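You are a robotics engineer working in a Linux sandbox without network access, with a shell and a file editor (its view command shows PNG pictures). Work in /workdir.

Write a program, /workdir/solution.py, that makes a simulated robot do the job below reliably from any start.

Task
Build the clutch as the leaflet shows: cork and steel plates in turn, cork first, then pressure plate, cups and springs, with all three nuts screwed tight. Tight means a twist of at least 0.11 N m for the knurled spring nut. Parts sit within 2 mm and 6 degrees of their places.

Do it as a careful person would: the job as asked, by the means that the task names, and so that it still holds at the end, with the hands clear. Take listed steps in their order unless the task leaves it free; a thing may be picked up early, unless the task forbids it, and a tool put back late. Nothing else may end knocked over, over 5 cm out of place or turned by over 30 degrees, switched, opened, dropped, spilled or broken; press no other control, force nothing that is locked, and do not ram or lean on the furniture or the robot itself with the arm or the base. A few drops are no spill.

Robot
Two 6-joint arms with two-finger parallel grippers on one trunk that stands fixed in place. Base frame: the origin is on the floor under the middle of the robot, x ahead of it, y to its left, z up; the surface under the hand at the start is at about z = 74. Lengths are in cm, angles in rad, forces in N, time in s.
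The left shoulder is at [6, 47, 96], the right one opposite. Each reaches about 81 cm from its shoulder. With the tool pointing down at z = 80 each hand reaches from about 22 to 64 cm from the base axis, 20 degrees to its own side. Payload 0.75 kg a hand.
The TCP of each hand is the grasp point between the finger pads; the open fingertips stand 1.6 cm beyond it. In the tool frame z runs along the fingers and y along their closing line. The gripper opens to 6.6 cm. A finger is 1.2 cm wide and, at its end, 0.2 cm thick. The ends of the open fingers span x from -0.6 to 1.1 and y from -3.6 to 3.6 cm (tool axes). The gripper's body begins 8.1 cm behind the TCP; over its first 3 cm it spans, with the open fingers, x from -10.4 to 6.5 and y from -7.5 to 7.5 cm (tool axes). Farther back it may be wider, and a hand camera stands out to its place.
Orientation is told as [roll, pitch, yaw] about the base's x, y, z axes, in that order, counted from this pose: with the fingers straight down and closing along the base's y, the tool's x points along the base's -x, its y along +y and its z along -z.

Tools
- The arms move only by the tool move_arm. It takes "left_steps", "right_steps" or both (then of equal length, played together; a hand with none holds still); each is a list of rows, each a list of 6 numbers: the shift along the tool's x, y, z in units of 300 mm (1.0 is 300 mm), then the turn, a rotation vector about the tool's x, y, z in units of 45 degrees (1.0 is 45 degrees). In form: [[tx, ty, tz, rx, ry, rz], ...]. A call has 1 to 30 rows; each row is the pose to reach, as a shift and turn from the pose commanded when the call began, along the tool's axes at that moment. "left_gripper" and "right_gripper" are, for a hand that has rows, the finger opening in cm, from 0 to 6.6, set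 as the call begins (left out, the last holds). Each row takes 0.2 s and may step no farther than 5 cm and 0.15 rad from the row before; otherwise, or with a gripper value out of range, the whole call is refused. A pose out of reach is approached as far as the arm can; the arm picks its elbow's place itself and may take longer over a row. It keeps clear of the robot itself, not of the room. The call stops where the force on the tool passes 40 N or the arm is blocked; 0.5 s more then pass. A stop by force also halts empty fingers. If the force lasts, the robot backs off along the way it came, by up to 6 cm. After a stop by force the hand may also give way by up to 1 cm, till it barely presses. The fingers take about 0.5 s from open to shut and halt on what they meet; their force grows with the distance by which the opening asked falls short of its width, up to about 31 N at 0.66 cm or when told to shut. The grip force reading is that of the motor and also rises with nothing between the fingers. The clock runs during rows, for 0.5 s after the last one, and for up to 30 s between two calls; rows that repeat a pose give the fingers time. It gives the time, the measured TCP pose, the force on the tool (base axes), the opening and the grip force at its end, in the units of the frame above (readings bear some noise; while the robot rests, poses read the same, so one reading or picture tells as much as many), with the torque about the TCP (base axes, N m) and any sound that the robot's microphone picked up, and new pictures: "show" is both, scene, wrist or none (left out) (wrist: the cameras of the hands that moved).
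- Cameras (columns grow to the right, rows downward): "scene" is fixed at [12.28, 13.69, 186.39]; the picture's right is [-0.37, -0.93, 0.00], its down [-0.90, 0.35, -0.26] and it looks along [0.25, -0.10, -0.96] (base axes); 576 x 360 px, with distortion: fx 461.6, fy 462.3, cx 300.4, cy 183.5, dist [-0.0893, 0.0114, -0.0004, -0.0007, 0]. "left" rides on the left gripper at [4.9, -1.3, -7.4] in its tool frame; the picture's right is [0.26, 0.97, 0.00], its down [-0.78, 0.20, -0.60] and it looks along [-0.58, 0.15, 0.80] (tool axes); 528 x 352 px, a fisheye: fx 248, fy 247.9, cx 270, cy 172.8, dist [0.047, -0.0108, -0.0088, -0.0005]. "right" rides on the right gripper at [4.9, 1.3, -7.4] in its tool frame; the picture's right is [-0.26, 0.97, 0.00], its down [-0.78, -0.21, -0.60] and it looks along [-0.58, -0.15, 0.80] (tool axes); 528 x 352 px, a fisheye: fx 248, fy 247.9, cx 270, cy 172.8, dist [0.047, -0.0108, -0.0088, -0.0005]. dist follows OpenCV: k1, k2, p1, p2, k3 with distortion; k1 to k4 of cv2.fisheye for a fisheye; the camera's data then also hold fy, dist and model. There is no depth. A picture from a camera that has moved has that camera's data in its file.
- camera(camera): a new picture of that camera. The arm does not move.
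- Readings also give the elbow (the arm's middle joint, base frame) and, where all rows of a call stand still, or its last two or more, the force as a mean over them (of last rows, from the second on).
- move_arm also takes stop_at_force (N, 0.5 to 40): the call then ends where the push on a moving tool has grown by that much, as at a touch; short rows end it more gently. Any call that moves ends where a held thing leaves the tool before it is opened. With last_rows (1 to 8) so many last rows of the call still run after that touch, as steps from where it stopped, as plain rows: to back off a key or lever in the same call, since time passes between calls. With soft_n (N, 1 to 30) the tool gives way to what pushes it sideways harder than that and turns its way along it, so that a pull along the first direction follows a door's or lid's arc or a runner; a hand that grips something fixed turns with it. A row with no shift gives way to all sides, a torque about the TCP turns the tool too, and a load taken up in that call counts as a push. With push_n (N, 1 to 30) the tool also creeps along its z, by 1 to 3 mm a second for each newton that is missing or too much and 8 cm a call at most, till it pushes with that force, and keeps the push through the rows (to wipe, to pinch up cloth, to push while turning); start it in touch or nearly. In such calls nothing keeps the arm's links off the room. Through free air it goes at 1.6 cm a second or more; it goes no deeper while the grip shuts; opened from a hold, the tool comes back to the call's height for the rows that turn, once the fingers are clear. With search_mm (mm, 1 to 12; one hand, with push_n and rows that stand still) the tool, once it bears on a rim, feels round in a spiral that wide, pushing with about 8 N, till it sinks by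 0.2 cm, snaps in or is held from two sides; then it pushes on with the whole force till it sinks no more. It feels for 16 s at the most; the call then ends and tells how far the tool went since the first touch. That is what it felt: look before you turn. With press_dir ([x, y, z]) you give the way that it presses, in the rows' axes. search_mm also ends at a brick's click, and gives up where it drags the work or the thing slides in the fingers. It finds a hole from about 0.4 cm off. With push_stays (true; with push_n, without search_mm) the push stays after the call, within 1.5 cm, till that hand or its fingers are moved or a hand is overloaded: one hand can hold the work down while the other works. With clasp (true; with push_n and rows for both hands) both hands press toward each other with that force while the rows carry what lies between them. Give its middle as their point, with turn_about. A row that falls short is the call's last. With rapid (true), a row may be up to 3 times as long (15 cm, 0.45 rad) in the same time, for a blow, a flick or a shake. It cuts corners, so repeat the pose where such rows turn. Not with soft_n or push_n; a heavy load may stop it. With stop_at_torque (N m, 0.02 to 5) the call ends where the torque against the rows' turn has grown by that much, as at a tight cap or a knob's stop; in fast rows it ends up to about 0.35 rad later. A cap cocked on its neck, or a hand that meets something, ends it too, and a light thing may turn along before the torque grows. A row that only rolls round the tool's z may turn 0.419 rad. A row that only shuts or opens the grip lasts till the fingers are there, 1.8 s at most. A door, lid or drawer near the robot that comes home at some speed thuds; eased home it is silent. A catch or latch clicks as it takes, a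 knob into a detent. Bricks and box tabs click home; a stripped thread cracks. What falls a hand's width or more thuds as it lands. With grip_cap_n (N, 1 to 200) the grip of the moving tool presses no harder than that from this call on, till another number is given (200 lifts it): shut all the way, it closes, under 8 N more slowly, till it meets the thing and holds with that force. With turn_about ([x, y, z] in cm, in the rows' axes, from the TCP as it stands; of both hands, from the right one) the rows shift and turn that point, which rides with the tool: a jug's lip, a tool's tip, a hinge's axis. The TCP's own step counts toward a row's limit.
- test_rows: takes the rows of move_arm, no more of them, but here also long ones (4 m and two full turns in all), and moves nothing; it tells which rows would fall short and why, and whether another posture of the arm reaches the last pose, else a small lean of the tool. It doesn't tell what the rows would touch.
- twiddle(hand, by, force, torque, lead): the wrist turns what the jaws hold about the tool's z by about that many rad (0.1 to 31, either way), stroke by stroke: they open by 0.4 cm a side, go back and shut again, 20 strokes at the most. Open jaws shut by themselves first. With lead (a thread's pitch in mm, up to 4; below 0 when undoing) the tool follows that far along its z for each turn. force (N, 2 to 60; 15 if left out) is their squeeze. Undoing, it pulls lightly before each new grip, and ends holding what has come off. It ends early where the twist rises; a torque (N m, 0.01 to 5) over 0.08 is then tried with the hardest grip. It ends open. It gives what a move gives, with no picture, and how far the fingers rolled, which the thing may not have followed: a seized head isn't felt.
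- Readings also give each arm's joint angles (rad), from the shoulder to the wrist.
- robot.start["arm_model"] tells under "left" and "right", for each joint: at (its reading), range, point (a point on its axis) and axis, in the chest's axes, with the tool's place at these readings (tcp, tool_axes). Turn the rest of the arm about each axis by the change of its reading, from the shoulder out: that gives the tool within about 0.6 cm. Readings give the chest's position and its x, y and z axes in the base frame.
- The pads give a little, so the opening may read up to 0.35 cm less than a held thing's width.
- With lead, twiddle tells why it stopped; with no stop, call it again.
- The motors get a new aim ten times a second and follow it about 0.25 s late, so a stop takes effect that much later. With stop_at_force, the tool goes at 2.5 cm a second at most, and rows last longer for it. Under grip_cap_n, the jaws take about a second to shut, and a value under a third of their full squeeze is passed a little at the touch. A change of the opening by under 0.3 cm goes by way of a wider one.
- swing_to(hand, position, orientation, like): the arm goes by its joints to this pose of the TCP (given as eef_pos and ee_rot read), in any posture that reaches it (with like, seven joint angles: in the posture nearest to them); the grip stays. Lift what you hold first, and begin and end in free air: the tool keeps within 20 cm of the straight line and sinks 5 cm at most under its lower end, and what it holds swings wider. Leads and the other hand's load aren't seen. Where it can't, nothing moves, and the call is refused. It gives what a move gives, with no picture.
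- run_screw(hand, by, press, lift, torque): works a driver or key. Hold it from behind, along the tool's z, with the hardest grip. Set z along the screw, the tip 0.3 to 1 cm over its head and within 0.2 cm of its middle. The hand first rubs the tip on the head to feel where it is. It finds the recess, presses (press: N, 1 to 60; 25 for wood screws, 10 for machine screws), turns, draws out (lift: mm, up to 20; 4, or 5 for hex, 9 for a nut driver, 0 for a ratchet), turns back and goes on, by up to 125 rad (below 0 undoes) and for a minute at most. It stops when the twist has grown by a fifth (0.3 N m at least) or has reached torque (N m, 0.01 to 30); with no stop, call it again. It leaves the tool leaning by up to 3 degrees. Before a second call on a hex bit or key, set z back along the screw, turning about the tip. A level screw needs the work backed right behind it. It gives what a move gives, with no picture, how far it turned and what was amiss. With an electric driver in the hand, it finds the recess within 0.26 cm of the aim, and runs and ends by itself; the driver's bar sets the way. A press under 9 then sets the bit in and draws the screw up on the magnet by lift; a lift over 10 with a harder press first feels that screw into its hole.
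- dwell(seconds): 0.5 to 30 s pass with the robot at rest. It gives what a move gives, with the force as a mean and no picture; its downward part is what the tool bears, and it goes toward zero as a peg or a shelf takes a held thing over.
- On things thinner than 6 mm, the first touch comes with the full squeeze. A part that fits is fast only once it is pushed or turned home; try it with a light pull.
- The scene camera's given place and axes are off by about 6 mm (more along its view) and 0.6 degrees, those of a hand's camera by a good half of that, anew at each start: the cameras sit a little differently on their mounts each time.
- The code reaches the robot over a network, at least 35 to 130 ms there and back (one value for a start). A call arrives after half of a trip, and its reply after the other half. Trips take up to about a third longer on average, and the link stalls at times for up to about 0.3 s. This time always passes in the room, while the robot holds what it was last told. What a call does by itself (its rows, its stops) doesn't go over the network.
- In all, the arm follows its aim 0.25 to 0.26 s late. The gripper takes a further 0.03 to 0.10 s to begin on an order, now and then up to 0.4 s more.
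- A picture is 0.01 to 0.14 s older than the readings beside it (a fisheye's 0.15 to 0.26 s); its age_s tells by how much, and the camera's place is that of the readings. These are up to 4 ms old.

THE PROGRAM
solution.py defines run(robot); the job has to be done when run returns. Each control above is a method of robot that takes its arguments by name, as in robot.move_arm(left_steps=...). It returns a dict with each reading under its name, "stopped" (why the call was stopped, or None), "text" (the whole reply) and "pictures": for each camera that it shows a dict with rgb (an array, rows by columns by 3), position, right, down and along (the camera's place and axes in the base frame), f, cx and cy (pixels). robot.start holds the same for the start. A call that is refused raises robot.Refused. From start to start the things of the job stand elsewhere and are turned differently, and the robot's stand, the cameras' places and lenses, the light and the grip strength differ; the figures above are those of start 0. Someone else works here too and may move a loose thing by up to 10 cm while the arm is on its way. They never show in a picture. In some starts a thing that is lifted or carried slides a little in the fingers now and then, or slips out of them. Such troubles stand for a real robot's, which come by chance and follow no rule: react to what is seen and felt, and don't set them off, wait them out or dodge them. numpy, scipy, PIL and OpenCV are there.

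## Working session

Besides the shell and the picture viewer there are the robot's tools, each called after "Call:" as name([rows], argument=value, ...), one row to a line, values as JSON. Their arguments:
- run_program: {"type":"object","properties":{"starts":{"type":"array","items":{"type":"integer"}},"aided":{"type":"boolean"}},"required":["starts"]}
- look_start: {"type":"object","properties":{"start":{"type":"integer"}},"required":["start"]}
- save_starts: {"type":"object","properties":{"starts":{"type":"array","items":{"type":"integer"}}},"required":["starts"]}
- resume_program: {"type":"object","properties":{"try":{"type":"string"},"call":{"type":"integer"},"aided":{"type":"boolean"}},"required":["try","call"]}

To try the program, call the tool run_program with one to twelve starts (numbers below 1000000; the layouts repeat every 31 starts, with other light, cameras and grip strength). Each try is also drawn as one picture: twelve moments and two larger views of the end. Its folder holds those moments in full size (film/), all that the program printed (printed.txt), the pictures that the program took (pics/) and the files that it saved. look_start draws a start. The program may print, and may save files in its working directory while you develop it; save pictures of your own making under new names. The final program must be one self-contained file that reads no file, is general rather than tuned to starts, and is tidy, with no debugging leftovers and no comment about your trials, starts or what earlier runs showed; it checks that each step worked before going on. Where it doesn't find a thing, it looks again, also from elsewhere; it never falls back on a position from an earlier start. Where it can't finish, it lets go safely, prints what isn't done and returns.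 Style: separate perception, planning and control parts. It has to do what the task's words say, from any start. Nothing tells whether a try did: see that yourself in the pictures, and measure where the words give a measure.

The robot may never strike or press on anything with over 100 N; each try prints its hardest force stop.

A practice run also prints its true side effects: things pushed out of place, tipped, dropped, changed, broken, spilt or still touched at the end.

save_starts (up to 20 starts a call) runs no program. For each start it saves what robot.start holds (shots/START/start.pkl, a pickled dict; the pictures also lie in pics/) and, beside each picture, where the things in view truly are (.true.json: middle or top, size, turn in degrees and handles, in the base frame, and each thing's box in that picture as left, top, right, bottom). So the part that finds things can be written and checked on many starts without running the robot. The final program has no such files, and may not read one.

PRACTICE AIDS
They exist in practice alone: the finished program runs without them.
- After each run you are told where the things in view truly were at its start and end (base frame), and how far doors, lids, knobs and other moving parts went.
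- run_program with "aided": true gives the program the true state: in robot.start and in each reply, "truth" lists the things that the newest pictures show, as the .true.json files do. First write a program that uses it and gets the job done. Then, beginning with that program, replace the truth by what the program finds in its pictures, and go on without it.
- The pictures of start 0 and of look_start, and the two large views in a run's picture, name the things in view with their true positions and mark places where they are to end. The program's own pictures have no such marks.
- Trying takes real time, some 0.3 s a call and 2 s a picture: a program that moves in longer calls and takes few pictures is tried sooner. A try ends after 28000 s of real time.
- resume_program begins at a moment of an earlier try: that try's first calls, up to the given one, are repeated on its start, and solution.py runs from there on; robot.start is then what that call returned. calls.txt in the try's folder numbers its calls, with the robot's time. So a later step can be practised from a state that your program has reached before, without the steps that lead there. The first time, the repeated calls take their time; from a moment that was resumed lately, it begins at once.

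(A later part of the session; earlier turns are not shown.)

```bash
cd /workdir && cat src/a_geometry.py src/b_shapes.py src/h_space.py
```

```text
import itertools
from collections import namedtuple
from contextlib import suppress

import cv2
import numpy as np
from scipy.spatial.transform import Rotation

cv2.setNumThreads(1)

TABLE = 74.0
UP = np.array([0.0, 0.0, 1.0])
DOWNWARD = np.diag([-1.0, 1.0, -1.0])
DEG = np.pi / 180
SIDES = {"left": 1, "right": -1}


class Setback(Exception):
    """A step did not work out, and can be tried again."""


class Slip(Setback):
    """What the fingers held has left them."""


class Impasse(Exception):
    """The job cannot go on."""


def first(option):
    return option[0]


# --------------------------------------------------------------------------
# Geometry: poses are 4 x 4 matrices, lengths are in cm
# --------------------------------------------------------------------------

def turn(vector):
    return cv2.Rodrigues(np.asarray(vector, float))[0]


def turn_vector(rotation):
    return Rotation.from_matrix(rotation).as_rotvec()


def rot_x(angle):
    c, s = np.cos(angle), np.sin(angle)
    return np.array([[1, 0, 0], [0, c, -s], [0, s, c]])


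def rot_y(angle):
    c, s = np.cos(angle), np.sin(angle)
    return np.array([[c, 0, s], [0, 1, 0], [-s, 0, c]])


def rot_z(angle):
    c, s = np.cos(angle), np.sin(angle)
    return np.array([[c, -s, 0], [s, c, 0], [0, 0, 1]])


def pose(rotation=None, place=(0, 0, 0)):
    matrix = np.eye(4)
    if rotation is not None:
        matrix[:3, :3] = rotation
    matrix[:3, 3] = place
    return matrix


def flat_pose(x, y, z, yaw=0.0):
    return pose(rot_z(yaw), (x, y, z))


def inverse(matrix):
    return pose(matrix[:3, :3].T, -matrix[:3, :3].T @ matrix[:3, 3])


def apply(matrix, points):
    return np.asarray(points) @ matrix[:3, :3].T + matrix[:3, 3]


def step_pose(step):
    """The pose of a shift and a rotation vector."""
    return pose(turn(step[3:]), step[:3])


def step_between(start, end):
    """Shift and rotation vector from one pose to another, in the first one's axes."""
    change = inverse(start) @ end
    return np.r_[change[:3, 3], turn_vector(change[:3, :3])]


def blend(start, end, share):
    return start @ step_pose(share * step_between(start, end))


def shifted(matrix, shift):
    return pose(matrix[:3, :3], matrix[:3, 3] + shift)


def raised(matrix, height):
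    return shifted(matrix, height * UP)


def rolled(tool, pivot, angle):
    """A pose turned about a line along its z through a point of its own frame."""
    return tool @ pose(rot_z(angle), pivot - rot_z(angle) @ pivot)


def swivelled(tool, pivot, angle):
    """A pose turned clockwise about the vertical through a point of its own frame."""
    centre = apply(tool, pivot)
    return pose(rot_z(-angle), centre - rot_z(-angle) @ centre) @ tool


def yaw_of(matrix):
    return np.arctan2(matrix[1, 0] - matrix[0, 1], matrix[0, 0] + matrix[1, 1])


def lean_of(matrix):
    """Angle between a pose's z axis and the vertical."""
    return np.arccos(np.clip(matrix[2, 2], -1, 1))


def wrap(angle, period=2 * np.pi):
    return (angle + period / 2) % period - period / 2


def unit(vector):
    return vector / (np.linalg.norm(vector, axis=-1, keepdims=True) + 1e-12)


def apart(a, b):
    """Horizontal distance between two poses."""
    return np.hypot(*(a[:2, 3] - b[:2, 3]))


def heading(angle):
    return np.array([np.cos(angle), np.sin(angle), 0.0])


def box_distance(points, low, high):
    """Signed distance from points to an axis-aligned box."""
    excess = np.maximum(np.asarray(low) - points, points - np.asarray(high))
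    return np.linalg.norm(np.maximum(excess, 0), axis=-1) + np.minimum(excess.max(-1), 0)


def cylinder_distance(points, radius, low, high):
    """Signed distance from points to a cylinder about the z axis."""
    across = np.hypot(points[..., 0], points[..., 1]) - radius
    along = np.maximum(low - points[..., 2], points[..., 2] - high)
    outside = np.hypot(np.maximum(across, 0), np.maximum(along, 0))
    return outside + np.minimum(np.maximum(across, along), 0)


class Linkage:
    """Kinematics of one arm.

    Its joints are heading, shoulder (from upright), elbow (from straight),
    forearm roll, wrist pitch and wrist roll.
    """

    def __init__(self, model, chest):
        points = np.array(model["point"])
        self.shoulder = points[1] + chest
        self.upper = np.linalg.norm(points[3] - points[1])
        self.fore = np.linalg.norm(points[5] - points[3])
        self.hand = np.linalg.norm(model["tcp"] - points[5])

    def forward(self, q):
        upper = rot_z(q[0]) @ rot_y(q[1])
        fore = upper @ rot_y(q[2])
        hand = fore @ rot_z(q[3]) @ rot_y(q[4]) @ rot_z(q[5])
        reach = self.upper * upper[:, 2] + self.fore * fore[:, 2] + self.hand * hand[:, 2]
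        return pose(hand, self.shoulder + reach)

    def axes(self, q):
        """The direction of each joint's axis and a point on it."""
        turns, frame = [], np.eye(3)
        for angle, about in zip(q, (rot_z, rot_y, rot_y, rot_z, rot_y, rot_z)):
            frame = frame @ about(angle)
            turns.append(frame)
        elbow = self.shoulder + self.upper * turns[1][:, 2]
        wrist = elbow + self.fore * turns[2][:, 2]
        return (np.array([frame[:, k] for frame, k in zip(turns, (2, 1, 1, 2, 1, 2))]),
                np.array([self.shoulder, self.shoulder, elbow, wrist, wrist, wrist]))

    def joints(self, tool, least_elbow=0.0):
        """The joints for a pose, or for the nearest one that leaves the elbow so much bent."""
        wrist = tool[:3, 3] - self.hand * tool[:3, 2] - self.shoulder
        cosine = (wrist @ wrist - self.upper ** 2 - self.fore ** 2) / (2 * self.upper * self.fore)
        elbow = np.arccos(np.clip(cosine, -1, np.cos(least_elbow)))
        shoulder = np.arctan2(np.hypot(wrist[0], wrist[1]), wrist[2]) - np.arctan2(
            self.fore * np.sin(elbow), self.upper + self.fore * np.cos(elbow))
        bearing = np.arctan2(wrist[1], wrist[0])
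        hand = (rot_z(bearing) @ rot_y(shoulder + elbow)).T @ tool[:3, :3]
        return np.array([bearing, shoulder, elbow, np.arctan2(hand[1, 2], hand[0, 2]),
                         np.arccos(np.clip(hand[2, 2], -1, 1)),
                         np.arctan2(hand[2, 1], -hand[2, 0])])

    def levers(self, q):
        """How far the hand lies out from the shoulder, the elbow and the wrist, in arm lengths."""
        hand = 0.4 * self.hand * (np.sin(q[1] + q[2]) * np.cos(q[4])
                                  + np.cos(q[1] + q[2]) * np.sin(q[4]) * np.cos(q[3]))
        fore = hand + self.fore * np.sin(q[1] + q[2])
        return np.array([fore + self.upper * np.sin(q[1]), fore, hand]) / (self.upper + self.fore)


# --------------------------------------------------------------------------
# Perception: the shapes of things, as the edges that an eye sees of them
#
# edges(eye) gives points, tangents and whether each is in sight, all in the
# thing's own frame.
# --------------------------------------------------------------------------

def arc(radius, height, count, start=0.0, end=2 * np.pi, centre=(0, 0)):
    angle = start + (np.arange(count) + 0.5) / count * (end - start)
    cos, sin, zero = np.cos(angle), np.sin(angle), np.zeros(count)
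    return (np.c_[centre[0] + radius * cos, centre[1] + radius * sin, zero + height],
            np.c_[-sin, cos, zero])


def line(start, end, count):
    start, end = np.array(start, float), np.array(end, float)
    share = (np.arange(count)[:, None] + 0.5) / count
    return start + share * (end - start), np.tile(unit(end - start), (count, 1))


def joined(pieces):
    return tuple(np.concatenate(column) for column in zip(*pieces))


def repeated(pieces, count):
    """Edges copied evenly round the z axis."""
    points, tangents = joined(pieces)
    turns = [rot_z(2 * np.pi * k / count).T for k in range(count)]
    return joined([(points @ r, tangents @ r) for r in turns])


def rectangle(low, high, height, count):
    corners = [(low[0], low[1]), (high[0], low[1]), (high[0], high[1]), (low[0], high[1])]
    return joined([line((*corners[k - 1], height), (*corners[k], height), count) for k in range(4)])


def flanks(eye, radius, low, high, count, centre=(0, 0)):
    """The two outline edges of an upright cylinder."""
    offset = eye[:2] - np.asarray(centre)
    spread = np.arccos(min(radius / (np.hypot(*offset) + 1e-9), 1.0))
    bearing = np.arctan2(offset[1], offset[0])
    feet = [centre + radius * heading(bearing + side * spread)[:2] for side in (-1, 1)]
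    return joined([line((*foot, low), (*foot, high), count) for foot in feet])


def sight_at(points, eye, height):
    """Where the lines of sight from points to the eye pass a height."""
    share = (height - points[:, 2]) / (eye[2] - points[:, 2])
    return points + share[:, None] * (eye - points)


def everything(edges):
    return (*edges, np.ones(len(edges[0]), bool))


def screened(screens, place, points, eye):
    """Whether any of some things hides each point of a shape that stands at a place."""
    hidden = np.zeros(len(points), bool)
    for screen in screens:
        local = inverse(screen.pose) @ place
        hidden |= screen.shape.hides(apply(local, points), apply(local, eye))
    return hidden


class Thing:
    """Something in the room: its shape and where it was last seen."""

    def __init__(self, shape, place):
        self.shape, self.pose = shape, place


class Screened:
    """A shape near a place, less the edges that other things hide from one camera."""

    def __init__(self, shape, place, screens, camera):
        eye = apply(inverse(place), camera[:3, 3])
        self.shape, self.open = shape, ~screened(screens, place, shape.edges(eye)[0], eye)

    def edges(self, eye):
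        points, tangents, seen = self.shape.edges(eye)
        return points, tangents, seen & self.open


class Fingertips:
    """The outlines of the two fingertips, in the tool's frame."""

    far, near, end, thick = -0.15, 0.8, 1.6, 0.27
    far_slope, near_slope, toe_in, back_slope = 0.36, 0.207, 0.1, 0.415

    def __init__(self, gap):
        self.gap = gap

    def corners(self, side, rise):
        """Far and near corners of the pad, then of the back, at a height over the tip."""
        pad = self.gap / 2 + self.toe_in * rise
        back = self.gap / 2 + min(self.thick + self.back_slope * rise, 2.5)
        return np.array([(x, side * y, self.end - rise) for y in (pad, back) for x in (
            self.far - self.far_slope * rise, self.near + self.near_slope * rise)])

    def edges(self, eye):
        pieces = []
        for side in (-1, 1):
            tip, upper = self.corners(side, 0), self.corners(side, 2.5)
            pieces += [line(tip[0], tip[1], 10), line(tip[0], upper[0], 14), line(tip[3], upper[3], 14)]
        return everything(joined(pieces))

    def hulls(self):
        """Convex pieces that enclose the fingers."""
        for side in (-1, 1):
            yield np.r_[self.corners(side, 0), self.corners(side, 5.4)]
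            yield np.r_[self.corners(side, 4), self.corners(side, 8.5)]
            yield np.array([(x, side * (self.gap / 2 + y), z) for y in (0.4, 2.45) for x, z in (
                (1.8, -3.8), (2.65, -4.6), (2.95, -5.2), (2.9, -5.9), (2.2, -7.5), (0, -7.5))])


class Tray:
    """A white board with four pairs of rails; its frame lies on the table amid the rails."""

    name, size = "tray", 24.0
    half_depth, inner, outer, top, peg_top = 13.55, 19.65, 13.45, 1.4, 2.3
    rail_top, rail_half_length, rail_half_width, rail_spacing = 2.3, 5.5, 0.3, 2.2
    slot_x, slot_y = 6.8, 6.9

    def __init__(self, side):
        self.side = side

    def bounds(self):
        ends = sorted((self.side * self.outer, -self.side * self.inner))
        return np.array([-self.half_depth, ends[0]]), np.array([self.half_depth, ends[1]])

    def slots(self):
        return np.array([(x * self.slot_x, y * self.slot_y) for x in (-1, 1) for y in (-1, 1)])

    def rails(self):
        return np.array([slot + (0, side * self.rail_spacing) for slot in self.slots() for side in (-1, 1)])

    def pegs(self):
        return np.array([(x, -16.8 * self.side) for x in np.linspace(-10.4, 10.4, 4 + self.side)])

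    def spots(self):
        """The corners and the pegs, which look like small parts from afar."""
        low, high = self.bounds()
        return np.r_[list(itertools.product(*zip(low + 0.6, high - 0.6))), self.pegs()]

    def rests(self):
        """Where a plate can lie clear of the board: on two rails, or on a rail and a corner peg."""
        return np.r_[self.slots(), [(x, -12.55 * self.side) for x in (-9.75, 9.75)]]

    def sidings(self):
        """Where a plate can lie on the table just beyond the board's outer edge."""
        return [(x, self.side * (self.outer + 6.6)) for x in (-7, -1, 5)]

    def distance(self, points):
        low, high = self.bounds()
        rail = np.array([self.rail_half_length, self.rail_half_width, self.rail_top])
        rails = box_distance(points[:, None] - np.c_[self.rails(), np.zeros(8)], -rail, rail)
        pegs = cylinder_distance(points[:, None] - np.c_[self.pegs(), np.zeros(4 + self.side)], 0.25, 0, self.peg_top)
        return np.c_[box_distance(points, (*low, 0), (*high, self.top)), rails, pegs].min(axis=1)

    def outline(self):
        rails = [line((x - 3, y, 0), (x + 3, y, 0), 8) for x, y in self.rails()]
        return joined([rectangle(*self.bounds(), 0, 50)] + rails)

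    def edges(self, eye):
        pieces = [rectangle(*self.bounds(), self.top, 50)]
        for x, y in self.rails():
            for side in (-1, 1):
                edge = y + side * self.rail_half_width
                pieces.append(line((x - 2.4, edge, self.rail_top), (x + 2.4, edge, self.rail_top), 5))
        return everything(joined(pieces))


class Leaflet:
    """A board that leans back on a stand; its frame lies amid its lower edge, with x to the back."""

    name, size = "leaflet", 38.0
    half_width, length, lean, foot = 21.0, 29.7, 30 * DEG, 0.7

    def board(self):
        return pose(rot_y(self.lean), (0, 0, self.foot))

    def corners(self):
        return apply(self.board(), [(0, side * self.half_width, rise) for side, rise in (
            (-1, 0), (1, 0), (1, self.length), (-1, self.length))])

    def hulls(self):
        """The leaflet but for its lowest strip, before which a part may stand."""
        return [self.corners() + (2.5, 0, 3)]

    def edges(self, eye):
        corners = self.corners()
        return everything(joined([line(corners[k - 1], corners[k], 40) for k in range(4)]))

    def distance(self, points):
        return box_distance(apply(inverse(self.board()), points),
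                            (0, -self.half_width, -10), (25, self.half_width, self.length))


class Part:
    """What the loose parts share: they are round and reach from `bottom` to `top` along their z."""

    def hides(self, points, eye):
        """Whether the part lies between each point and the eye."""
        hidden = np.zeros(len(points), bool)
        for height in np.linspace(self.bottom, self.top, 2 + int((self.top - self.bottom) / 0.5)):
< truncated lines 413-496 >
...])
        rim = np.arange(len(points)) < 90
        outward = np.c_[tangents[:, 1], -tangents[:, 0]] * np.where(rim, 1, -1)[:, None]
        side_shows = np.sum(outward * (eye - points)[:, :2], axis=1) > 0
        points[side_shows, 2] = -self.thick
        seen = np.ones(len(points), bool)
        for height in (0.4, 0.8, self.top):
            seen &= np.hypot(*sight_at(points, eye, height)[:, :2].T) > self.knob + 0.1
        return points, tangents, seen


class Basket:
    """The slotted basket with hub and studs on its blue base; its frame lies on the table."""

    name, symmetry, size = "clutch basket", 1, 12.0
    base_x, base_y, base_top = 7.6, 6.8, 1.5
    gear, floor = 6.4, 4.2
    wall_inner, wall_outer, wall_top, wall_shoulder = 5.21, 5.6, 6.73, 6.6
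    slot_half_width, slot_mouth = 0.66, 0.95
    hub_inner, hub_outer, hub_top, hub_ribs = 3.03, 3.3, 5.95, 3.62
    stud, stud_circle, stud_top, first_stud = 0.25, 2.11, 8.6, np.pi / 2

    def __init__(self):
        self.mounted = []

    @property
    def level(self):
        """The height of the plates put in so far."""
        return max([self.floor] + [part.pose[2, 3] for part in self.mounted if isinstance(part.shape, Plate)])

    def studs(self):
        return np.array([self.stud_circle * heading(self.first_stud + k * 2 * np.pi / 3)[:2] for k in range(3)])

    def outline(self):
        return joined([arc(self.wall_outer, 0, 60), arc(self.wall_inner, 0, 40)])

    def hulls(self):
        base = itertools.product((-self.base_x, self.base_x), (-self.base_y, self.base_y), (0, self.base_top))
        return [np.array(list(base)), np.concatenate([arc(radius, height, 12)[0] for radius, height in (
            (self.gear + 0.2, 2), (self.wall_outer + 0.2, self.wall_top), (self.stud_circle + 0.5, self.stud_top))])]

    def off_slot(self, points):
        """How far points lie from the middle of the nearest slot."""
        angle = wrap(np.arctan2(points[..., 1], points[..., 0]), np.pi / 3)
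        return np.abs(np.hypot(points[..., 0], points[..., 1]) * np.sin(angle))

    def distance(self, points):
        """A rough distance, for a hand that passes by."""
        return np.minimum.reduce([
            box_distance(points, (-self.base_x, -self.base_y, 0), (self.base_x, self.base_y, self.base_top)),
            cylinder_distance(points, self.gear + 0.2, 0, self.floor),
            cylinder_distance(points, self.wall_outer, 0, self.wall_top),
            cylinder_distance(points, self.stud_circle + 0.8, 0, self.stud_top + 0.5)])

    def close_distance(self, points, but=None):
        """The distance for fingers that reach in; `but` leaves out one stud with what is on it."""
        radius = np.hypot(points[:, 0], points[:, 1])
        wall = np.maximum.reduce([cylinder_distance(points, self.wall_outer, 0, self.wall_top),
                                  self.wall_inner - radius, self.slot_half_width + 0.1 - self.off_slot(points)])
        hub = np.maximum(cylinder_distance(points, self.hub_outer, 0, self.hub_top), self.hub_inner - radius)
        others = [centre for k, centre in enumerate(self.studs()) if k != but]
        studs = [cylinder_distance(points - (*centre, 0), self.stud, 0, self.stud_top) for centre in others]
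        parts = [part.shape.distance(apply(inverse(part.pose), points)) for part in self.mounted
                 if but is None or np.hypot(*(part.pose[:2, 3] - self.studs()[but])) > 1]
        return np.minimum.reduce([wall, hub, cylinder_distance(points, self.gear, 0, self.floor)] + studs + parts)

    def stud_edges(self, eye, lowest):
        pieces = []
        for centre in self.studs():
            pieces += [flanks(eye, self.stud, lowest, self.stud_top - 0.2, 8, centre),
                       arc(self.stud, self.stud_top, 8, centre=centre)]
        return joined(pieces)

    def wall_edges(self):
        mouth, half = self.slot_mouth / self.wall_outer + 0.02, self.slot_half_width
        sector = [arc(self.wall_outer, self.wall_top, 20, mouth, np.pi / 3 - mouth),
                  arc(self.wall_inner, self.wall_shoulder, 8, mouth, np.pi / 3 - mouth)]
        for radius, y in itertools.product((self.wall_inner, self.wall_outer), (-half, half)):
            x = np.sqrt(radius ** 2 - y ** 2)
            sector.append(line((x, y, self.floor + 0.1), (x, y, self.wall_shoulder - 0.1), 6))
        return repeated(sector, 6)

    def solid(self, points):
        radius, height = np.hypot(points[..., 0], points[..., 1]), points[..., 2]
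        top = np.interp(radius, (self.wall_inner, self.wall_outer), (self.wall_shoulder, self.wall_top))
        wall = ((radius > self.wall_inner + 0.02) & (radius < self.wall_outer - 0.02)
                & (height < top - 0.02) & (self.off_slot(points) > self.slot_half_width + 0.02))
        hub = (radius > self.hub_inner + 0.02) & (radius < self.hub_outer - 0.02) & (height < self.hub_top - 0.02)
        pack = (radius < self.wall_inner) & (height < self.level - 0.1)
        return wall | hub | pack | ((radius < self.gear) & (height < self.floor - 0.1))

    def hides(self, points, eye):
        sight = (eye - points) / np.maximum(eye[2] - points[:, 2:], 1.0)
        rises = np.linspace(0.2, 2.45, 22) ** 2
        hidden = self.solid(points[:, None] + rises[None, :, None] * sight[:, None]).any(axis=1)
        return hidden | screened(self.mounted[7:], np.eye(4), points, eye)

    def edges(self, eye):
        points, tangents = joined([
            rectangle((-self.base_x, -self.base_y), (self.base_x, self.base_y), self.base_top, 24),
            self.wall_edges(), self.stud_edges(eye, 6.0),
            arc(self.hub_inner, self.hub_top, 60), arc(self.hub_outer, self.hub_top, 60)])
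        return points, tangents, ~self.hides(points, eye)


class Sleeve(Part):
    """What cups, springs and nuts share: a round body with a bore; its frame lies at its middle.

    profile() gives the barrels (radius, low, high) that make the body and the circles (radius, height)
    that show on its outside; `tint` is the range of its redness and yellowness.
    """

    size, symmetry, close_look = 1.5, 0, 14
    seated_merit, most_hang, touch_radius = 0.1, 0.7, 0.9

    @property
    def top(self):
        return self.length / 2

    @property
    def bottom(self):
        return -self.length / 2

    def rests(self):
        """The poses in which the part can stand or lie on a level at height zero."""
        ends = [pose(rot_x(flip), self.top * UP) for flip in ((0,) if self.reversible else (0, np.pi))]
        lying = rot_y(np.pi / 2 - (self.rim - self.radius) / (self.length - 0.2))
        return ends + [pose(rot_z(yaw) @ lying, (self.rim + self.radius) / 2 * UP)
                       for yaw in np.arange(0, 180 if self.reversible else 360, 15) * DEG]

    def edges(self, eye):
        barrels, circles = self.profile()
        bearing = np.arctan2(eye[1], eye[0])
        points, tangents = joined([arc(radius, height, 28, bearing, bearing + 2 * np.pi) for radius, height in circles] + [
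            flanks(eye, radius, low + 0.1, high - 0.1, int(6 * (high - low))) for radius, low, high in barrels
            if high - low > 0.4])
        probes = points[:, None] + np.arange(0.35, 1.8, 0.15)[:, None] ** 2 * unit(eye - points)[:, None]
        seen = np.min([cylinder_distance(probes, *barrel) for barrel in barrels], axis=(0, 2)) > -0.015
        upper = eye[2] > 0
        end, bore = (self.top, self.bore) if upper else (self.bottom, self.lower_bore)
        mouth = arc(bore, end, 24)
        hole = arc(self.lower_bore if upper else self.bore, -end + self.floor, 16)
        return joined([(points, tangents, seen), (*mouth, np.full(24, abs(eye[2]) > 0.25 * np.linalg.norm(eye))),
                       (*hole, np.hypot(*sight_at(hole[0], eye, end)[:, :2].T) < bore - 0.1)])

    def distance(self, points):
        return cylinder_distance(points, self.rim, self.bottom, self.top)


class Cup(Sleeve):
    """A grey cup with a flange at its top and a hole in its floor."""

    name, reversible = "spring cup", False
    radius, rim, length, bore, lower_bore, bevel, flange, floor = 0.8, 1.045, 2.0, 0.735, 0.335, 0.08, 0.15, 0.12
    grip, drop = 0.1, 0.8
    tint = (-0.15, -0.12), (0.06, 0.1)

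    def profile(self):
        return ([(self.radius, self.bottom + self.bevel, self.top), (self.rim, self.top - self.flange, self.top)],
                [(self.rim, self.top - 0.01), (self.radius - self.bevel, self.bottom)])


class Spring(Sleeve):
    """A green coil."""

    name, reversible = "spring", True
    radius, rim, length, bore, lower_bore, bevel, floor = 0.62, 0.62, 3.0, 0.475, 0.475, 0.12, 0.0
    grip, drop = 0.45, 1.3
    tint = (-2.0, 0.05), (-0.25, 0.7)

    def profile(self):
        high = self.top - self.bevel
        return [(self.radius, -high, high)], [(self.radius, high), (self.radius, -high)]


class Nut(Sleeve):
    """A brass nut: a knurled barrel over a plain collar."""

    name, reversible = "nut", False
    radius, rim, length, bore, lower_bore, bevel, floor = 0.73, 0.73, 1.6, 0.34, 0.34, 0.085, 0.0
    collar, shoulder = 0.665, -0.255
    grip, drop = 0.45, 0.0
    tint = (0.1, 0.52), (0.55, 2.0)

    def profile(self):
        face = self.radius - self.bevel
        return ([(self.radius, self.shoulder, self.top - self.bevel), (self.collar, self.bottom, self.top)],
                [(face, self.top), (self.radius, self.shoulder), (self.collar, self.bottom)])


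# --------------------------------------------------------------------------
# Planning: where a hand can be, and how it gets there
# --------------------------------------------------------------------------

def lattice(low, high, spacing):
    """Points on the faces of a box."""
    axes = [np.linspace(a, b, 2 + int((b - a) / spacing)) for a, b in zip(low, high)]
    points = np.array(list(itertools.product(*axes)))
    return points[box_distance(points, low, high) > -1e-6]


HAND_BODY = np.concatenate([
    lattice((-2.9, -7.5, -11), (2.9, 7.5, -8), 3), lattice((-2.9, -3.4, -7.5), (2.9, 3.4, -5.2), 3),
    lattice((3.8, -2.9, -9), (6.6, 2.9, -6.2), 2.5),
    lattice((-10.5, -2.3, -15), (-5.5, 2.3, -10), 3), lattice((-3.5, -3.5, -23), (3.5, 3.5, -12), 5)])


def finger_points(gap):
    """Points on both fingers, in the tool's frame."""
    shape, points = Fingertips(gap), []
    for side, rise in itertools.product((-1, 1), (0, 0.3, 0.7, 1.1, 1.5, 2, 2.6, 3.3, 4, 5, 6.5)):
        corners = shape.corners(side, rise)
        points += list(np.linspace(corners[::2], corners[1::2], 5))
    return np.concatenate(points)


def pointing(yaw, lean=0.0, toward=0.0):
    """A tool's rotation: its camera looks along yaw, and its fingers lean off the vertical toward a heading."""
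    return rot_z(toward) @ rot_y(-lean) @ rot_z(yaw - toward) @ DOWNWARD


class Space:
    """Knows which poses the arms reach and how far these keep from the things on the table."""

    LOW = np.array([-2.0, -1.2, 0.2, -1.9, 0.17, -2.8])
    HIGH = np.array([2.0, 1.39, 2.75, 1.9, 2.12, 2.8])
    STAND_CORNERS = np.array([(18.3, 79.5), (13.0, 84.5)])

    def __init__(self, scene):
        self.scene, self.calibration = scene, scene.calibration

    def bearing(self, hand, point):
        offset = point - self.calibration.linkage[hand].shoulder
        return np.arctan2(offset[1], offset[0])

    def strain(self, hand, tool):
        """How awkward a pose is for an arm; infinite where it is out of reach."""
        joints = self.calibration.joints(hand, tool)
        room = np.minimum(joints - self.LOW, self.HIGH - joints)
        if room.min() < 0:
            return np.inf
        stretch = np.interp(joints[2], (0.2, 0.3, 0.45), (2.5, 0.9, 0))
        return np.sum(np.maximum(0.3 - room, 0)) + stretch + 0.08 * joints[3] ** 2 + 0.03 * joints[5] ** 2

    def gaps(self, points, ignore=(), enough=3.0):
        """The distance from each point to the robot's stand, the table and the things on it, as far as it matters."""
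        stand = (points[:, None, ::2] - self.STAND_CORNERS).max(axis=2).min(axis=1)
        gaps = np.minimum(np.minimum(points[:, 2] - TABLE, stand), enough)
        for thing in self.scene.things():
            if thing not in ignore:
                near = np.linalg.norm(points - thing.pose[:3, 3], axis=1) < thing.shape.size + enough
                if near.any():
                    gaps[near] = np.minimum(gaps[near], thing.shape.distance(apply(inverse(thing.pose), points[near])))
        return gaps

    def clearance(self, points, ignore=()):
        return self.gaps(points, ignore).min()

    def view(self, hand, target, distance, spin=0.0, slant=0.0):
        """The cost and the pose of a free hand that sees a target, at about this turn of the wrist and slant."""
        bearing, points = self.bearing(hand, target), np.r_[HAND_BODY, finger_points(6.6)]
        eye, sight = self.calibration.lens(hand)[:3, 3], unit(np.array([-0.33, 0.09 * SIDES[hand], 1.0]))
        options = []
        for lean, twist, back in itertools.product(np.arange(-14, 56, 7) * DEG, np.arange(-4, 5) * 0.65, (0, 4, 8)):
            rotation = pointing(bearing + spin + twist, lean, bearing)
            tool = pose(rotation, target - rotation @ (eye + (distance + back) * sight))
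            amiss = abs(np.arccos(-(rotation @ sight)[2]) - slant) + 0.3 * min(abs(twist), 1) + 0.05 * back
            options.append((self.strain(hand, tool) + amiss, tool))
        best = (np.inf, None)
        for cost, tool in sorted(options, key=first):
            if cost < best[0] and self.clearance(apply(tool, points)) > 2:
                line_of_sight = target + np.arange(3, 11)[:, None] * unit(apply(tool, eye) - target)
                best = min(best, (cost + 0.4 * max(1.5 - self.clearance(line_of_sight), 0), tool), key=first)
        return best

    def route(self, hand, start, goal, points):
        """Joint readings that lead from one posture to another, high enough for points that ride with the tool."""
        ends = [self.calibration.tool(hand, joints) for joints in (start, goal)]
        needed = min([2.0] + [self.clearance(apply(tool, points)) - 0.3 for tool in ends])
        best = (-np.inf, None)
        for level in (0, 84, 88, 92, 97, 103):
            corners = [self.calibration.joints(hand, raised(tool, level - tool[2, 3]), 0.35)
                       for tool in ends if level > tool[2, 3]]
            corners = [np.clip(joints, self.LOW, self.HIGH) for joints in corners] + [goal]
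            least = min(self.clearance(apply(self.calibration.tool(hand, joints), points))
                        for a, b in zip([start] + corners, corners)
                        for joints in np.linspace(a, b, 3 + int(np.abs(b - a) @ [20, 20, 12, 8, 8, 4])))
            if least >= needed:
                return corners
            best = max(best, (least, corners), key=first)
        return best[1]
```

```bash
cd /workdir && sed -n 198,292p src/b_shapes.py && cat src/e_scene.py
```

```text
class Part:
    """What the loose parts share: they are round and reach from `bottom` to `top` along their z."""

    def hides(self, points, eye):
        """Whether the part lies between each point and the eye."""
        hidden = np.zeros(len(points), bool)
        for height in np.linspace(self.bottom, self.top, 2 + int((self.top - self.bottom) / 0.5)):
            between = (height - points[:, 2]) * np.sign(eye[2] - height) > 0.08
            hidden |= between & (self.distance(sight_at(points, eye, height)) < 0.08)
        return hidden

    def hulls(self):
        return [self.extent()]

    def extent(self):
        """Points round the part's widest."""
        return np.concatenate([arc(self.size - 0.3, height, 12)[0] for height in (self.bottom, self.top)])


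class Plate(Part):
    """What the plates share; a plate's frame lies on its top."""

    size, top, reversible, drop, close_look = 5.7, 0.0, False, 0.1, 20
    seated_merit, most_hang, touch_radius = 0.25, 0.35, 4.3

    @property
    def bottom(self):
        return -self.thick

    def outline(self):
        return joined([arc(self.inner, 0, 60), arc(self.outer, 0, 80)])

    def distance(self, points):
        return np.maximum(cylinder_distance(points, self.outer, -self.thick, 0),
                          self.inner - np.hypot(points[:, 0], points[:, 1]))


class CorkPlate(Plate):
    """A ring with six outer tabs and eighteen cork pads."""

    name, symmetry = "cork plate", 6
    inner, outer, thick = 3.75, 5.08, 0.3
    tab_end, tab_half_width = 5.56, 0.585
    pad_inner, pad_outer, pad_half_angle = 3.76, 5.04, 8 * DEG

    def edges(self, eye):
        half, inside, outside = self.pad_half_angle, self.pad_inner, self.pad_outer
        pad = [arc(outside, 0, 4, -half, half), arc(inside, 0, 3, -half, half)]
        pad += [line((inside + 0.1) * heading(a), (outside - 0.1) * heading(a), 3) for a in (-half, half)]
        width, level = self.tab_half_width, -0.08
        tab = [arc(self.tab_end, level, 5, -0.08, 0.08)]
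        tab += [line((outside + 0.1, y, level), (self.tab_end - 0.1, y, level), 2) for y in (-width, width)]
        return everything(joined([repeated(pad, 18), repeated(tab, 6)]))


class SteelPlate(Plate):
    """A ring with six inner teeth."""

    name, symmetry = "steel plate", 6
    inner, outer, thick = 3.61, 4.955, 0.2
    tooth_end, tooth_half_width = 3.31, 0.4

    def edges(self, eye):
        width = self.tooth_half_width
        sector = [arc(self.inner, 0, 14, 0.16, np.pi / 3 - 0.16), arc(self.tooth_end, 0, 5, -0.09, 0.09),
                  arc(self.outer, 0, 22, 0, np.pi / 3)]
        sector += [line((self.tooth_end + 0.05, y, 0), (self.inner - 0.08, y, 0), 3) for y in (-width, width)]
        return everything(repeated(sector, 6))


class PressurePlate(Plate):
    """A red disc with three holes and a knob."""

    name, symmetry = "pressure plate", 3
    inner, outer, thick = 1.0, 5.1, 0.38
    hole, hole_circle, knob, top = 0.84, 2.11, 0.6, 1.2

    def holes(self):
        return np.array([self.hole_circle * heading(k * 2 * np.pi / 3) for k in range(3)])

    def outline(self):
        return arc(self.outer, 0, 90)

    def distance(self, points):
        off_holes = np.linalg.norm(points[:, None, :2] - self.holes()[:, :2], axis=2).min(axis=1)
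        return np.minimum(np.maximum(cylinder_distance(points, self.outer, -self.thick, 0), self.hole - off_holes),
                          cylinder_distance(points, self.knob, 0, self.top))

    def edges(self, eye):
        holes = repeated([arc(self.hole, 0, 24, centre=(self.hole_circle, 0))], 3)
        points, tangents = joined([arc(self.outer, 0, 90), holes])
        rim = np.arange(len(points)) < 90
        outward = np.c_[tangents[:, 1], -tangents[:, 0]] * np.where(rim, 1, -1)[:, None]
        side_shows = np.sum(outward * (eye - points)[:, :2], axis=1) > 0
# --------------------------------------------------------------------------
# Perception: what is where
# --------------------------------------------------------------------------

def standing(place):
    return flat_pose(place[0, 3], place[1, 3], TABLE, yaw_of(place))


def of_kind(things, shape):
    return [thing for thing in things if thing.shape.name == shape.name]


class Scene:
    """The things on the table as they were last seen."""

    WORKPLACE = (-20, -49), (22, 49)

    def __init__(self, start):
        self.calibration = Calibration(start)
        self.trays, self.basket, self.leaflet, self.parts = {}, None, None, []
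        self.leads, self.basket_lost, self.basket_dragged, self.mounts_known = [], False, np.zeros(3), set()

    def middle(self):
        """The frame on the table between the two trays."""
        return blend(self.trays["left"].pose, self.trays["right"].pose, 0.5)

    def spot_tray(self, shot):
        """Looks for the tray on a hand's own side."""
        hand, side = shot.hand, SIDES[shot.hand]
        if hand not in self.mounts_known and self.calibration.learn_mount(shot):
            self.mounts_known.add(hand)
        if hand not in self.trays:
            picture = self.calibration.picture(shot)
            fit = find_tray(picture, Tray(side), np.array([48, 10 + 32 * side, TABLE]), 22)
            if merit(fit) > 0.45:
                self.trays[hand] = Thing(Tray(side), standing(fit.pose))
                self.calibration.note(shot, picture, self.trays[hand], fit)
                self.calibration.solve(4)
        return hand in self.trays and hand in self.mounts_known

    def spot_basket(self, picture, centre, reach):
        shape = self.basket.shape if self.basket else Basket()
        fit = find_basket(picture, shape, centre, reach)
        note('basket', tell(fit.pose), merit(fit))
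        if merit(fit) > 0.38:
            self.basket, self.basket_lost = Thing(shape, standing(fit.pose)), False
        return merit(fit) > 0.38

    def spot_leaflet(self, picture):
        fit = find_leaflet(picture, Leaflet(), self.middle() @ flat_pose(18, 0, 0))
        note('leaflet', tell(inverse(self.middle()) @ fit.pose), merit(fit))
        if merit(fit) > 0.4:
            self.leaflet = Thing(Leaflet(), standing(fit.pose))
        return merit(fit) > 0.4

    def calibrate(self, shot):
        """Betters the calibration by the trays and the basket in a shot."""
        picture = self.calibration.picture(shot)
        rough = sum(sighting.hand == shot.hand for sighting in self.calibration.sightings) < 4
        for thing in [*self.trays.values(), *filter(None, [self.basket])]:
            if picture.shows(picture.project(apply(thing.pose, thing.shape.edges(picture.eye_in(thing.pose))[0]))
                             ).mean() > 0.35:
                fit = nearby_fit(picture, thing.shape, thing.pose, doubt(1, 1, 2, 2))
                if rough and thing is not self.basket:
                    fit = max(fit, find_tray(picture, thing.shape, thing.pose[:3, 3], 5), key=merit)
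                if merit(fit) > (0.4 if thing is self.basket else 0.55):
                    self.calibration.note(shot, picture, thing, fit)
        self.calibration.solve(3 if rough else 1)

    def missing(self, shape):
        """How many parts of a kind are neither in the basket nor known on the table."""
        return (len(of_kind(seats(self.basket.shape), shape))
                - len(of_kind(self.parts + self.basket.shape.mounted, shape)))

    def lose(self, part):
        """Keeps only a lead to a part that is not as it was thought to be."""
        self.parts.remove(part)
        self.leads.append(part)

    def lying_on(self, part):
        """The known parts that lie on a plate; heights are seen too roughly to put a ring over the pressure plate."""
        def lies_on(other):
            if isinstance(other.shape, Sleeve):
                return apart(other.pose, part.pose) < part.shape.outer and other.pose[2, 3] > part.pose[2, 3] + 0.3
            favour = 0.7 * (isinstance(other.shape, PressurePlate) - isinstance(part.shape, PressurePlate))
            return (apart(other.pose, part.pose) < part.shape.outer + other.shape.outer + 0.2
                    and other.pose[2, 3] + favour > part.pose[2, 3])

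        return [other for other in self.parts if isinstance(part.shape, Plate) and other is not part and lies_on(other)]

    def things(self):
        return [*self.trays.values(), *filter(None, (self.basket, self.leaflet)), *self.parts]

    def support(self, points):
        """The height of the table or the tray under points."""
        return TABLE + Tray.top * np.any([box_distance(apply(inverse(tray.pose), points)[..., :2], *tray.shape.bounds()) < 0
                                          for tray in self.trays.values()], axis=0)

    def uncovered(self, shot):
        """A shot as a picture less what the basket, the leaflet and the known parts cover."""
        picture = self.calibration.picture(shot)
        for thing in [self.basket, self.leaflet, *self.parts]:
            for hull in thing.shape.hulls():
                picture.hide(apply(thing.pose, hull), 1)
        return picture

    def is_new(self, shape, place):
        """Whether a part at a place would be another than the known ones."""
        if isinstance(shape, Plate):
            return all(apart(place, other.pose) > 2.5 for other in of_kind(self.parts, shape) + [self.basket])
        return all(apart(place, other.pose) > 1.1 for other in self.parts if isinstance(other.shape, Sleeve))

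    def suspect_plates(self, shots, shape, centre, reach):
        """Places at which the shots seem to show a kind of plate, the likeliest first."""
        found = []
        for shot in shots:
            picture = self.calibration.picture(shot)
            for level in (TABLE + 0.6, TABLE + Tray.rail_top + 0.3):
                found += [(merit(fit), fit.pose) for fit in find_plates(
                    picture, shape, np.array([*centre[:2], level]), reach, 4, doubt(0.5, 0.6, 4, 4))]
        places = []
        for score, place in sorted(found, key=first, reverse=True):
            if score > 0.25 and self.is_new(shape, place) and all(apart(place, other[1]) > 2.5 for other in places):
                places.append((score, place))
        return places

    def suspect_sleeves(self, shots, shapes, centre, reach):
        """For each of some kinds of small part, the places at which the shots seem to show one."""
        maps = []
        for shot in shots:
            view = LevelView(self.uncovered(shot), np.array([*centre[:2], TABLE + Tray.top]), reach, 0.25)
            maps.append(view.blobs([shape.tint for shape in shapes]))
        beyond = box_distance(apply(inverse(self.middle()), view.points)[..., :2], *self.WORKPLACE)
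        spots = np.concatenate([tray.shape.spots() @ tray.pose[:2, :2].T + tray.pose[:2, 3] for tray in self.trays.values()])
        off_spots = np.linalg.norm(view.points[..., None, :2] - spots, axis=-1).min(axis=-1)
        weights, suspects = np.interp(beyond, (0, 6, 14), (1, 0.5, 0)) * np.interp(off_spots, (0.6, 1.4), (0.6, 1)), []
        for kind in np.swapaxes(maps, 0, 1):
            scores = cv2.GaussianBlur(median_of(kind), (0, 0), 1) * weights.astype(np.float32)
            suspects.append([(scores[cell], flat_pose(*view.points[cell]))
                             for cell in peaks_of(scores, 5, 8) if scores[cell] > 0.06])
        return suspects

    def identify(self, picture, shape, place):
        """The pose of a part that seems to be near a place, or None if it is not there."""
        if isinstance(shape, Plate):
            fits = [nearby_fit(picture, shape, place, doubt(0.5, 0.5, 3, 4), 1.0)]
            fits += find_plates(picture, shape, place[:3, 3], 1.5, 2, doubt(0.5, 0.5, 4, 4))
            fit = max(fits, key=merit)
        else:
            levels = {self.support(place[:3, 3] + 1.5 * heading(k * np.pi / 2)) for k in range(4)}
            fit = find_sleeve(picture, shape, [picture.on_level(picture.project(place[:3, 3]), level + 1) - UP
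                                               for level in levels])
        note('identify', shape.name, tell(fit.pose), '%.2f %d' % (fit.support, fit.count), true_near(shape, fit.pose))
        return fit.pose if is_there(picture, shape, fit) else None

    def refit(self, picture, part, reach):
        """The pose of a part within reach of its last place, or None if it is not there."""
        shape, last = part.shape, part.pose
        if isinstance(shape, Plate):
            prior = doubt(0.5, 0.2, 1.5, 4)
            fit = best_turned(picture, shape, nearby_fit(picture, shape, last, prior, reach), prior)
        else:
            height = self.support(last[:3, 3]) + (shape.rests()[-1][2, 3] if is_lying(last) else shape.top)
            guess = raised(last, height - last[2, 3]) if abs(height - last[2, 3]) < 0.5 else last
            fit = resting_fit(picture, shape, best_slid(picture, shape, guess, reach, 0.1)[1])
        note('sight', shape.name, tell(fit.pose), '%.2f %d' % (fit.support, fit.count), fit.pose[:3, 3] - last[:3, 3], true_near(shape, fit.pose))
        return fit.pose if is_there(picture, shape, fit) else None

    def refit_held(self, picture, tool, shape, held, firm):
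        """Fits a part in the fingers anew; if it was `firm` there, only clear signs show that it has slid."""
        spreads = np.array([0.25, 0.06, 0.2, 1.5 * DEG, 3 * DEG, 1.5 * DEG])
        prior, passes = in_axes(np.diag(spreads ** -2), held[:3, :3]), (2, 1.5, 1, 0.8, 0.7)
        steps = np.arange(-0.5, 0.51, 0.1)
        poses = np.array([tool @ pose(None, (x, 0, z)) @ held for x in steps for z in steps[1::2]])
        start = poses[np.argmax(edge_scores(picture, shape, poses, 1.5))]
        loose = best_turned(picture, shape, fit_shape(picture, shape, tool @ held, prior, passes, start), prior)
        if not firm:
            return loose
        tight = fit_shape(picture, shape, tool @ held, 12 * prior, passes[2:])
        return loose if loose.support > tight.support + 0.07 else tight

    def refit_basket(self, picture, screens=(), settled=False):
        """Fits the basket anew, and tells whether it is there; if `settled` it was just seen from about here."""
        basket = self.basket
        shape = Screened(basket.shape, basket.pose, screens, picture.camera)
        if settled:
            fit = fit_shape(picture, shape, basket.pose, doubt(0.08, 0.08, 0.3, 0.4), (1.5, 1, 0.8, 0.7))
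        else:
            fit = nearby_fit(picture, shape, basket.pose, doubt(0.3, 0.2, 0.5, 1))
        note('  basket', '%.2f %d' % (fit.support, fit.count), tell(fit.pose), true_near(Basket, fit.pose))
        if fit.support > 0.36 and fit.count > 25:
            basket.pose = fit.pose
        return basket.pose is fit.pose

    def seat_fit(self, picture, seat):
        """Finds a part at or over its seat, level or tipped; the pose is in the basket's frame."""
        shape, frame = seat.shape, self.basket.pose
        if isinstance(shape, Plate):
            hub, wall = (max(top + shape.thick - seat.pose[2, 3], 0.35) for top in (Basket.hub_top, Basket.wall_top))
            tipped = [(0.63 * hub, hub / 7.8)] if isinstance(shape, SteelPlate) else [(0.5 * wall, wall / 10.3)]
            guesses = [raised(seat.pose, rise) for rise in (0, hub, wall)] + [
                raised(pose(turn(tilt * heading(k * np.pi / 3))) @ pose(seat.pose[:3, :3]), seat.pose[2, 3] + rise)
                for k in range(6) for rise, tilt in tipped + [((hub + wall) / 2, (wall - hub) / 8.3)]]
            prior = doubt(0.2, 0.2, 2, 3)
        else:
            guesses = [raised(seat.pose, rise) for rise in np.arange(0, 4.1, 0.4)]
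            prior = doubt(0.1, 0.3, 2, 1)
        fits = [screened_fit(picture, shape, frame @ guess, prior, [self.basket]) for guess in guesses]
        note('  seat fits', np.array([merit(fit) for fit in fits]))
        fit = best_turned(picture, shape, max(fits, key=merit), prior, [self.basket])
        return fit._replace(pose=inverse(frame) @ fit.pose)
```

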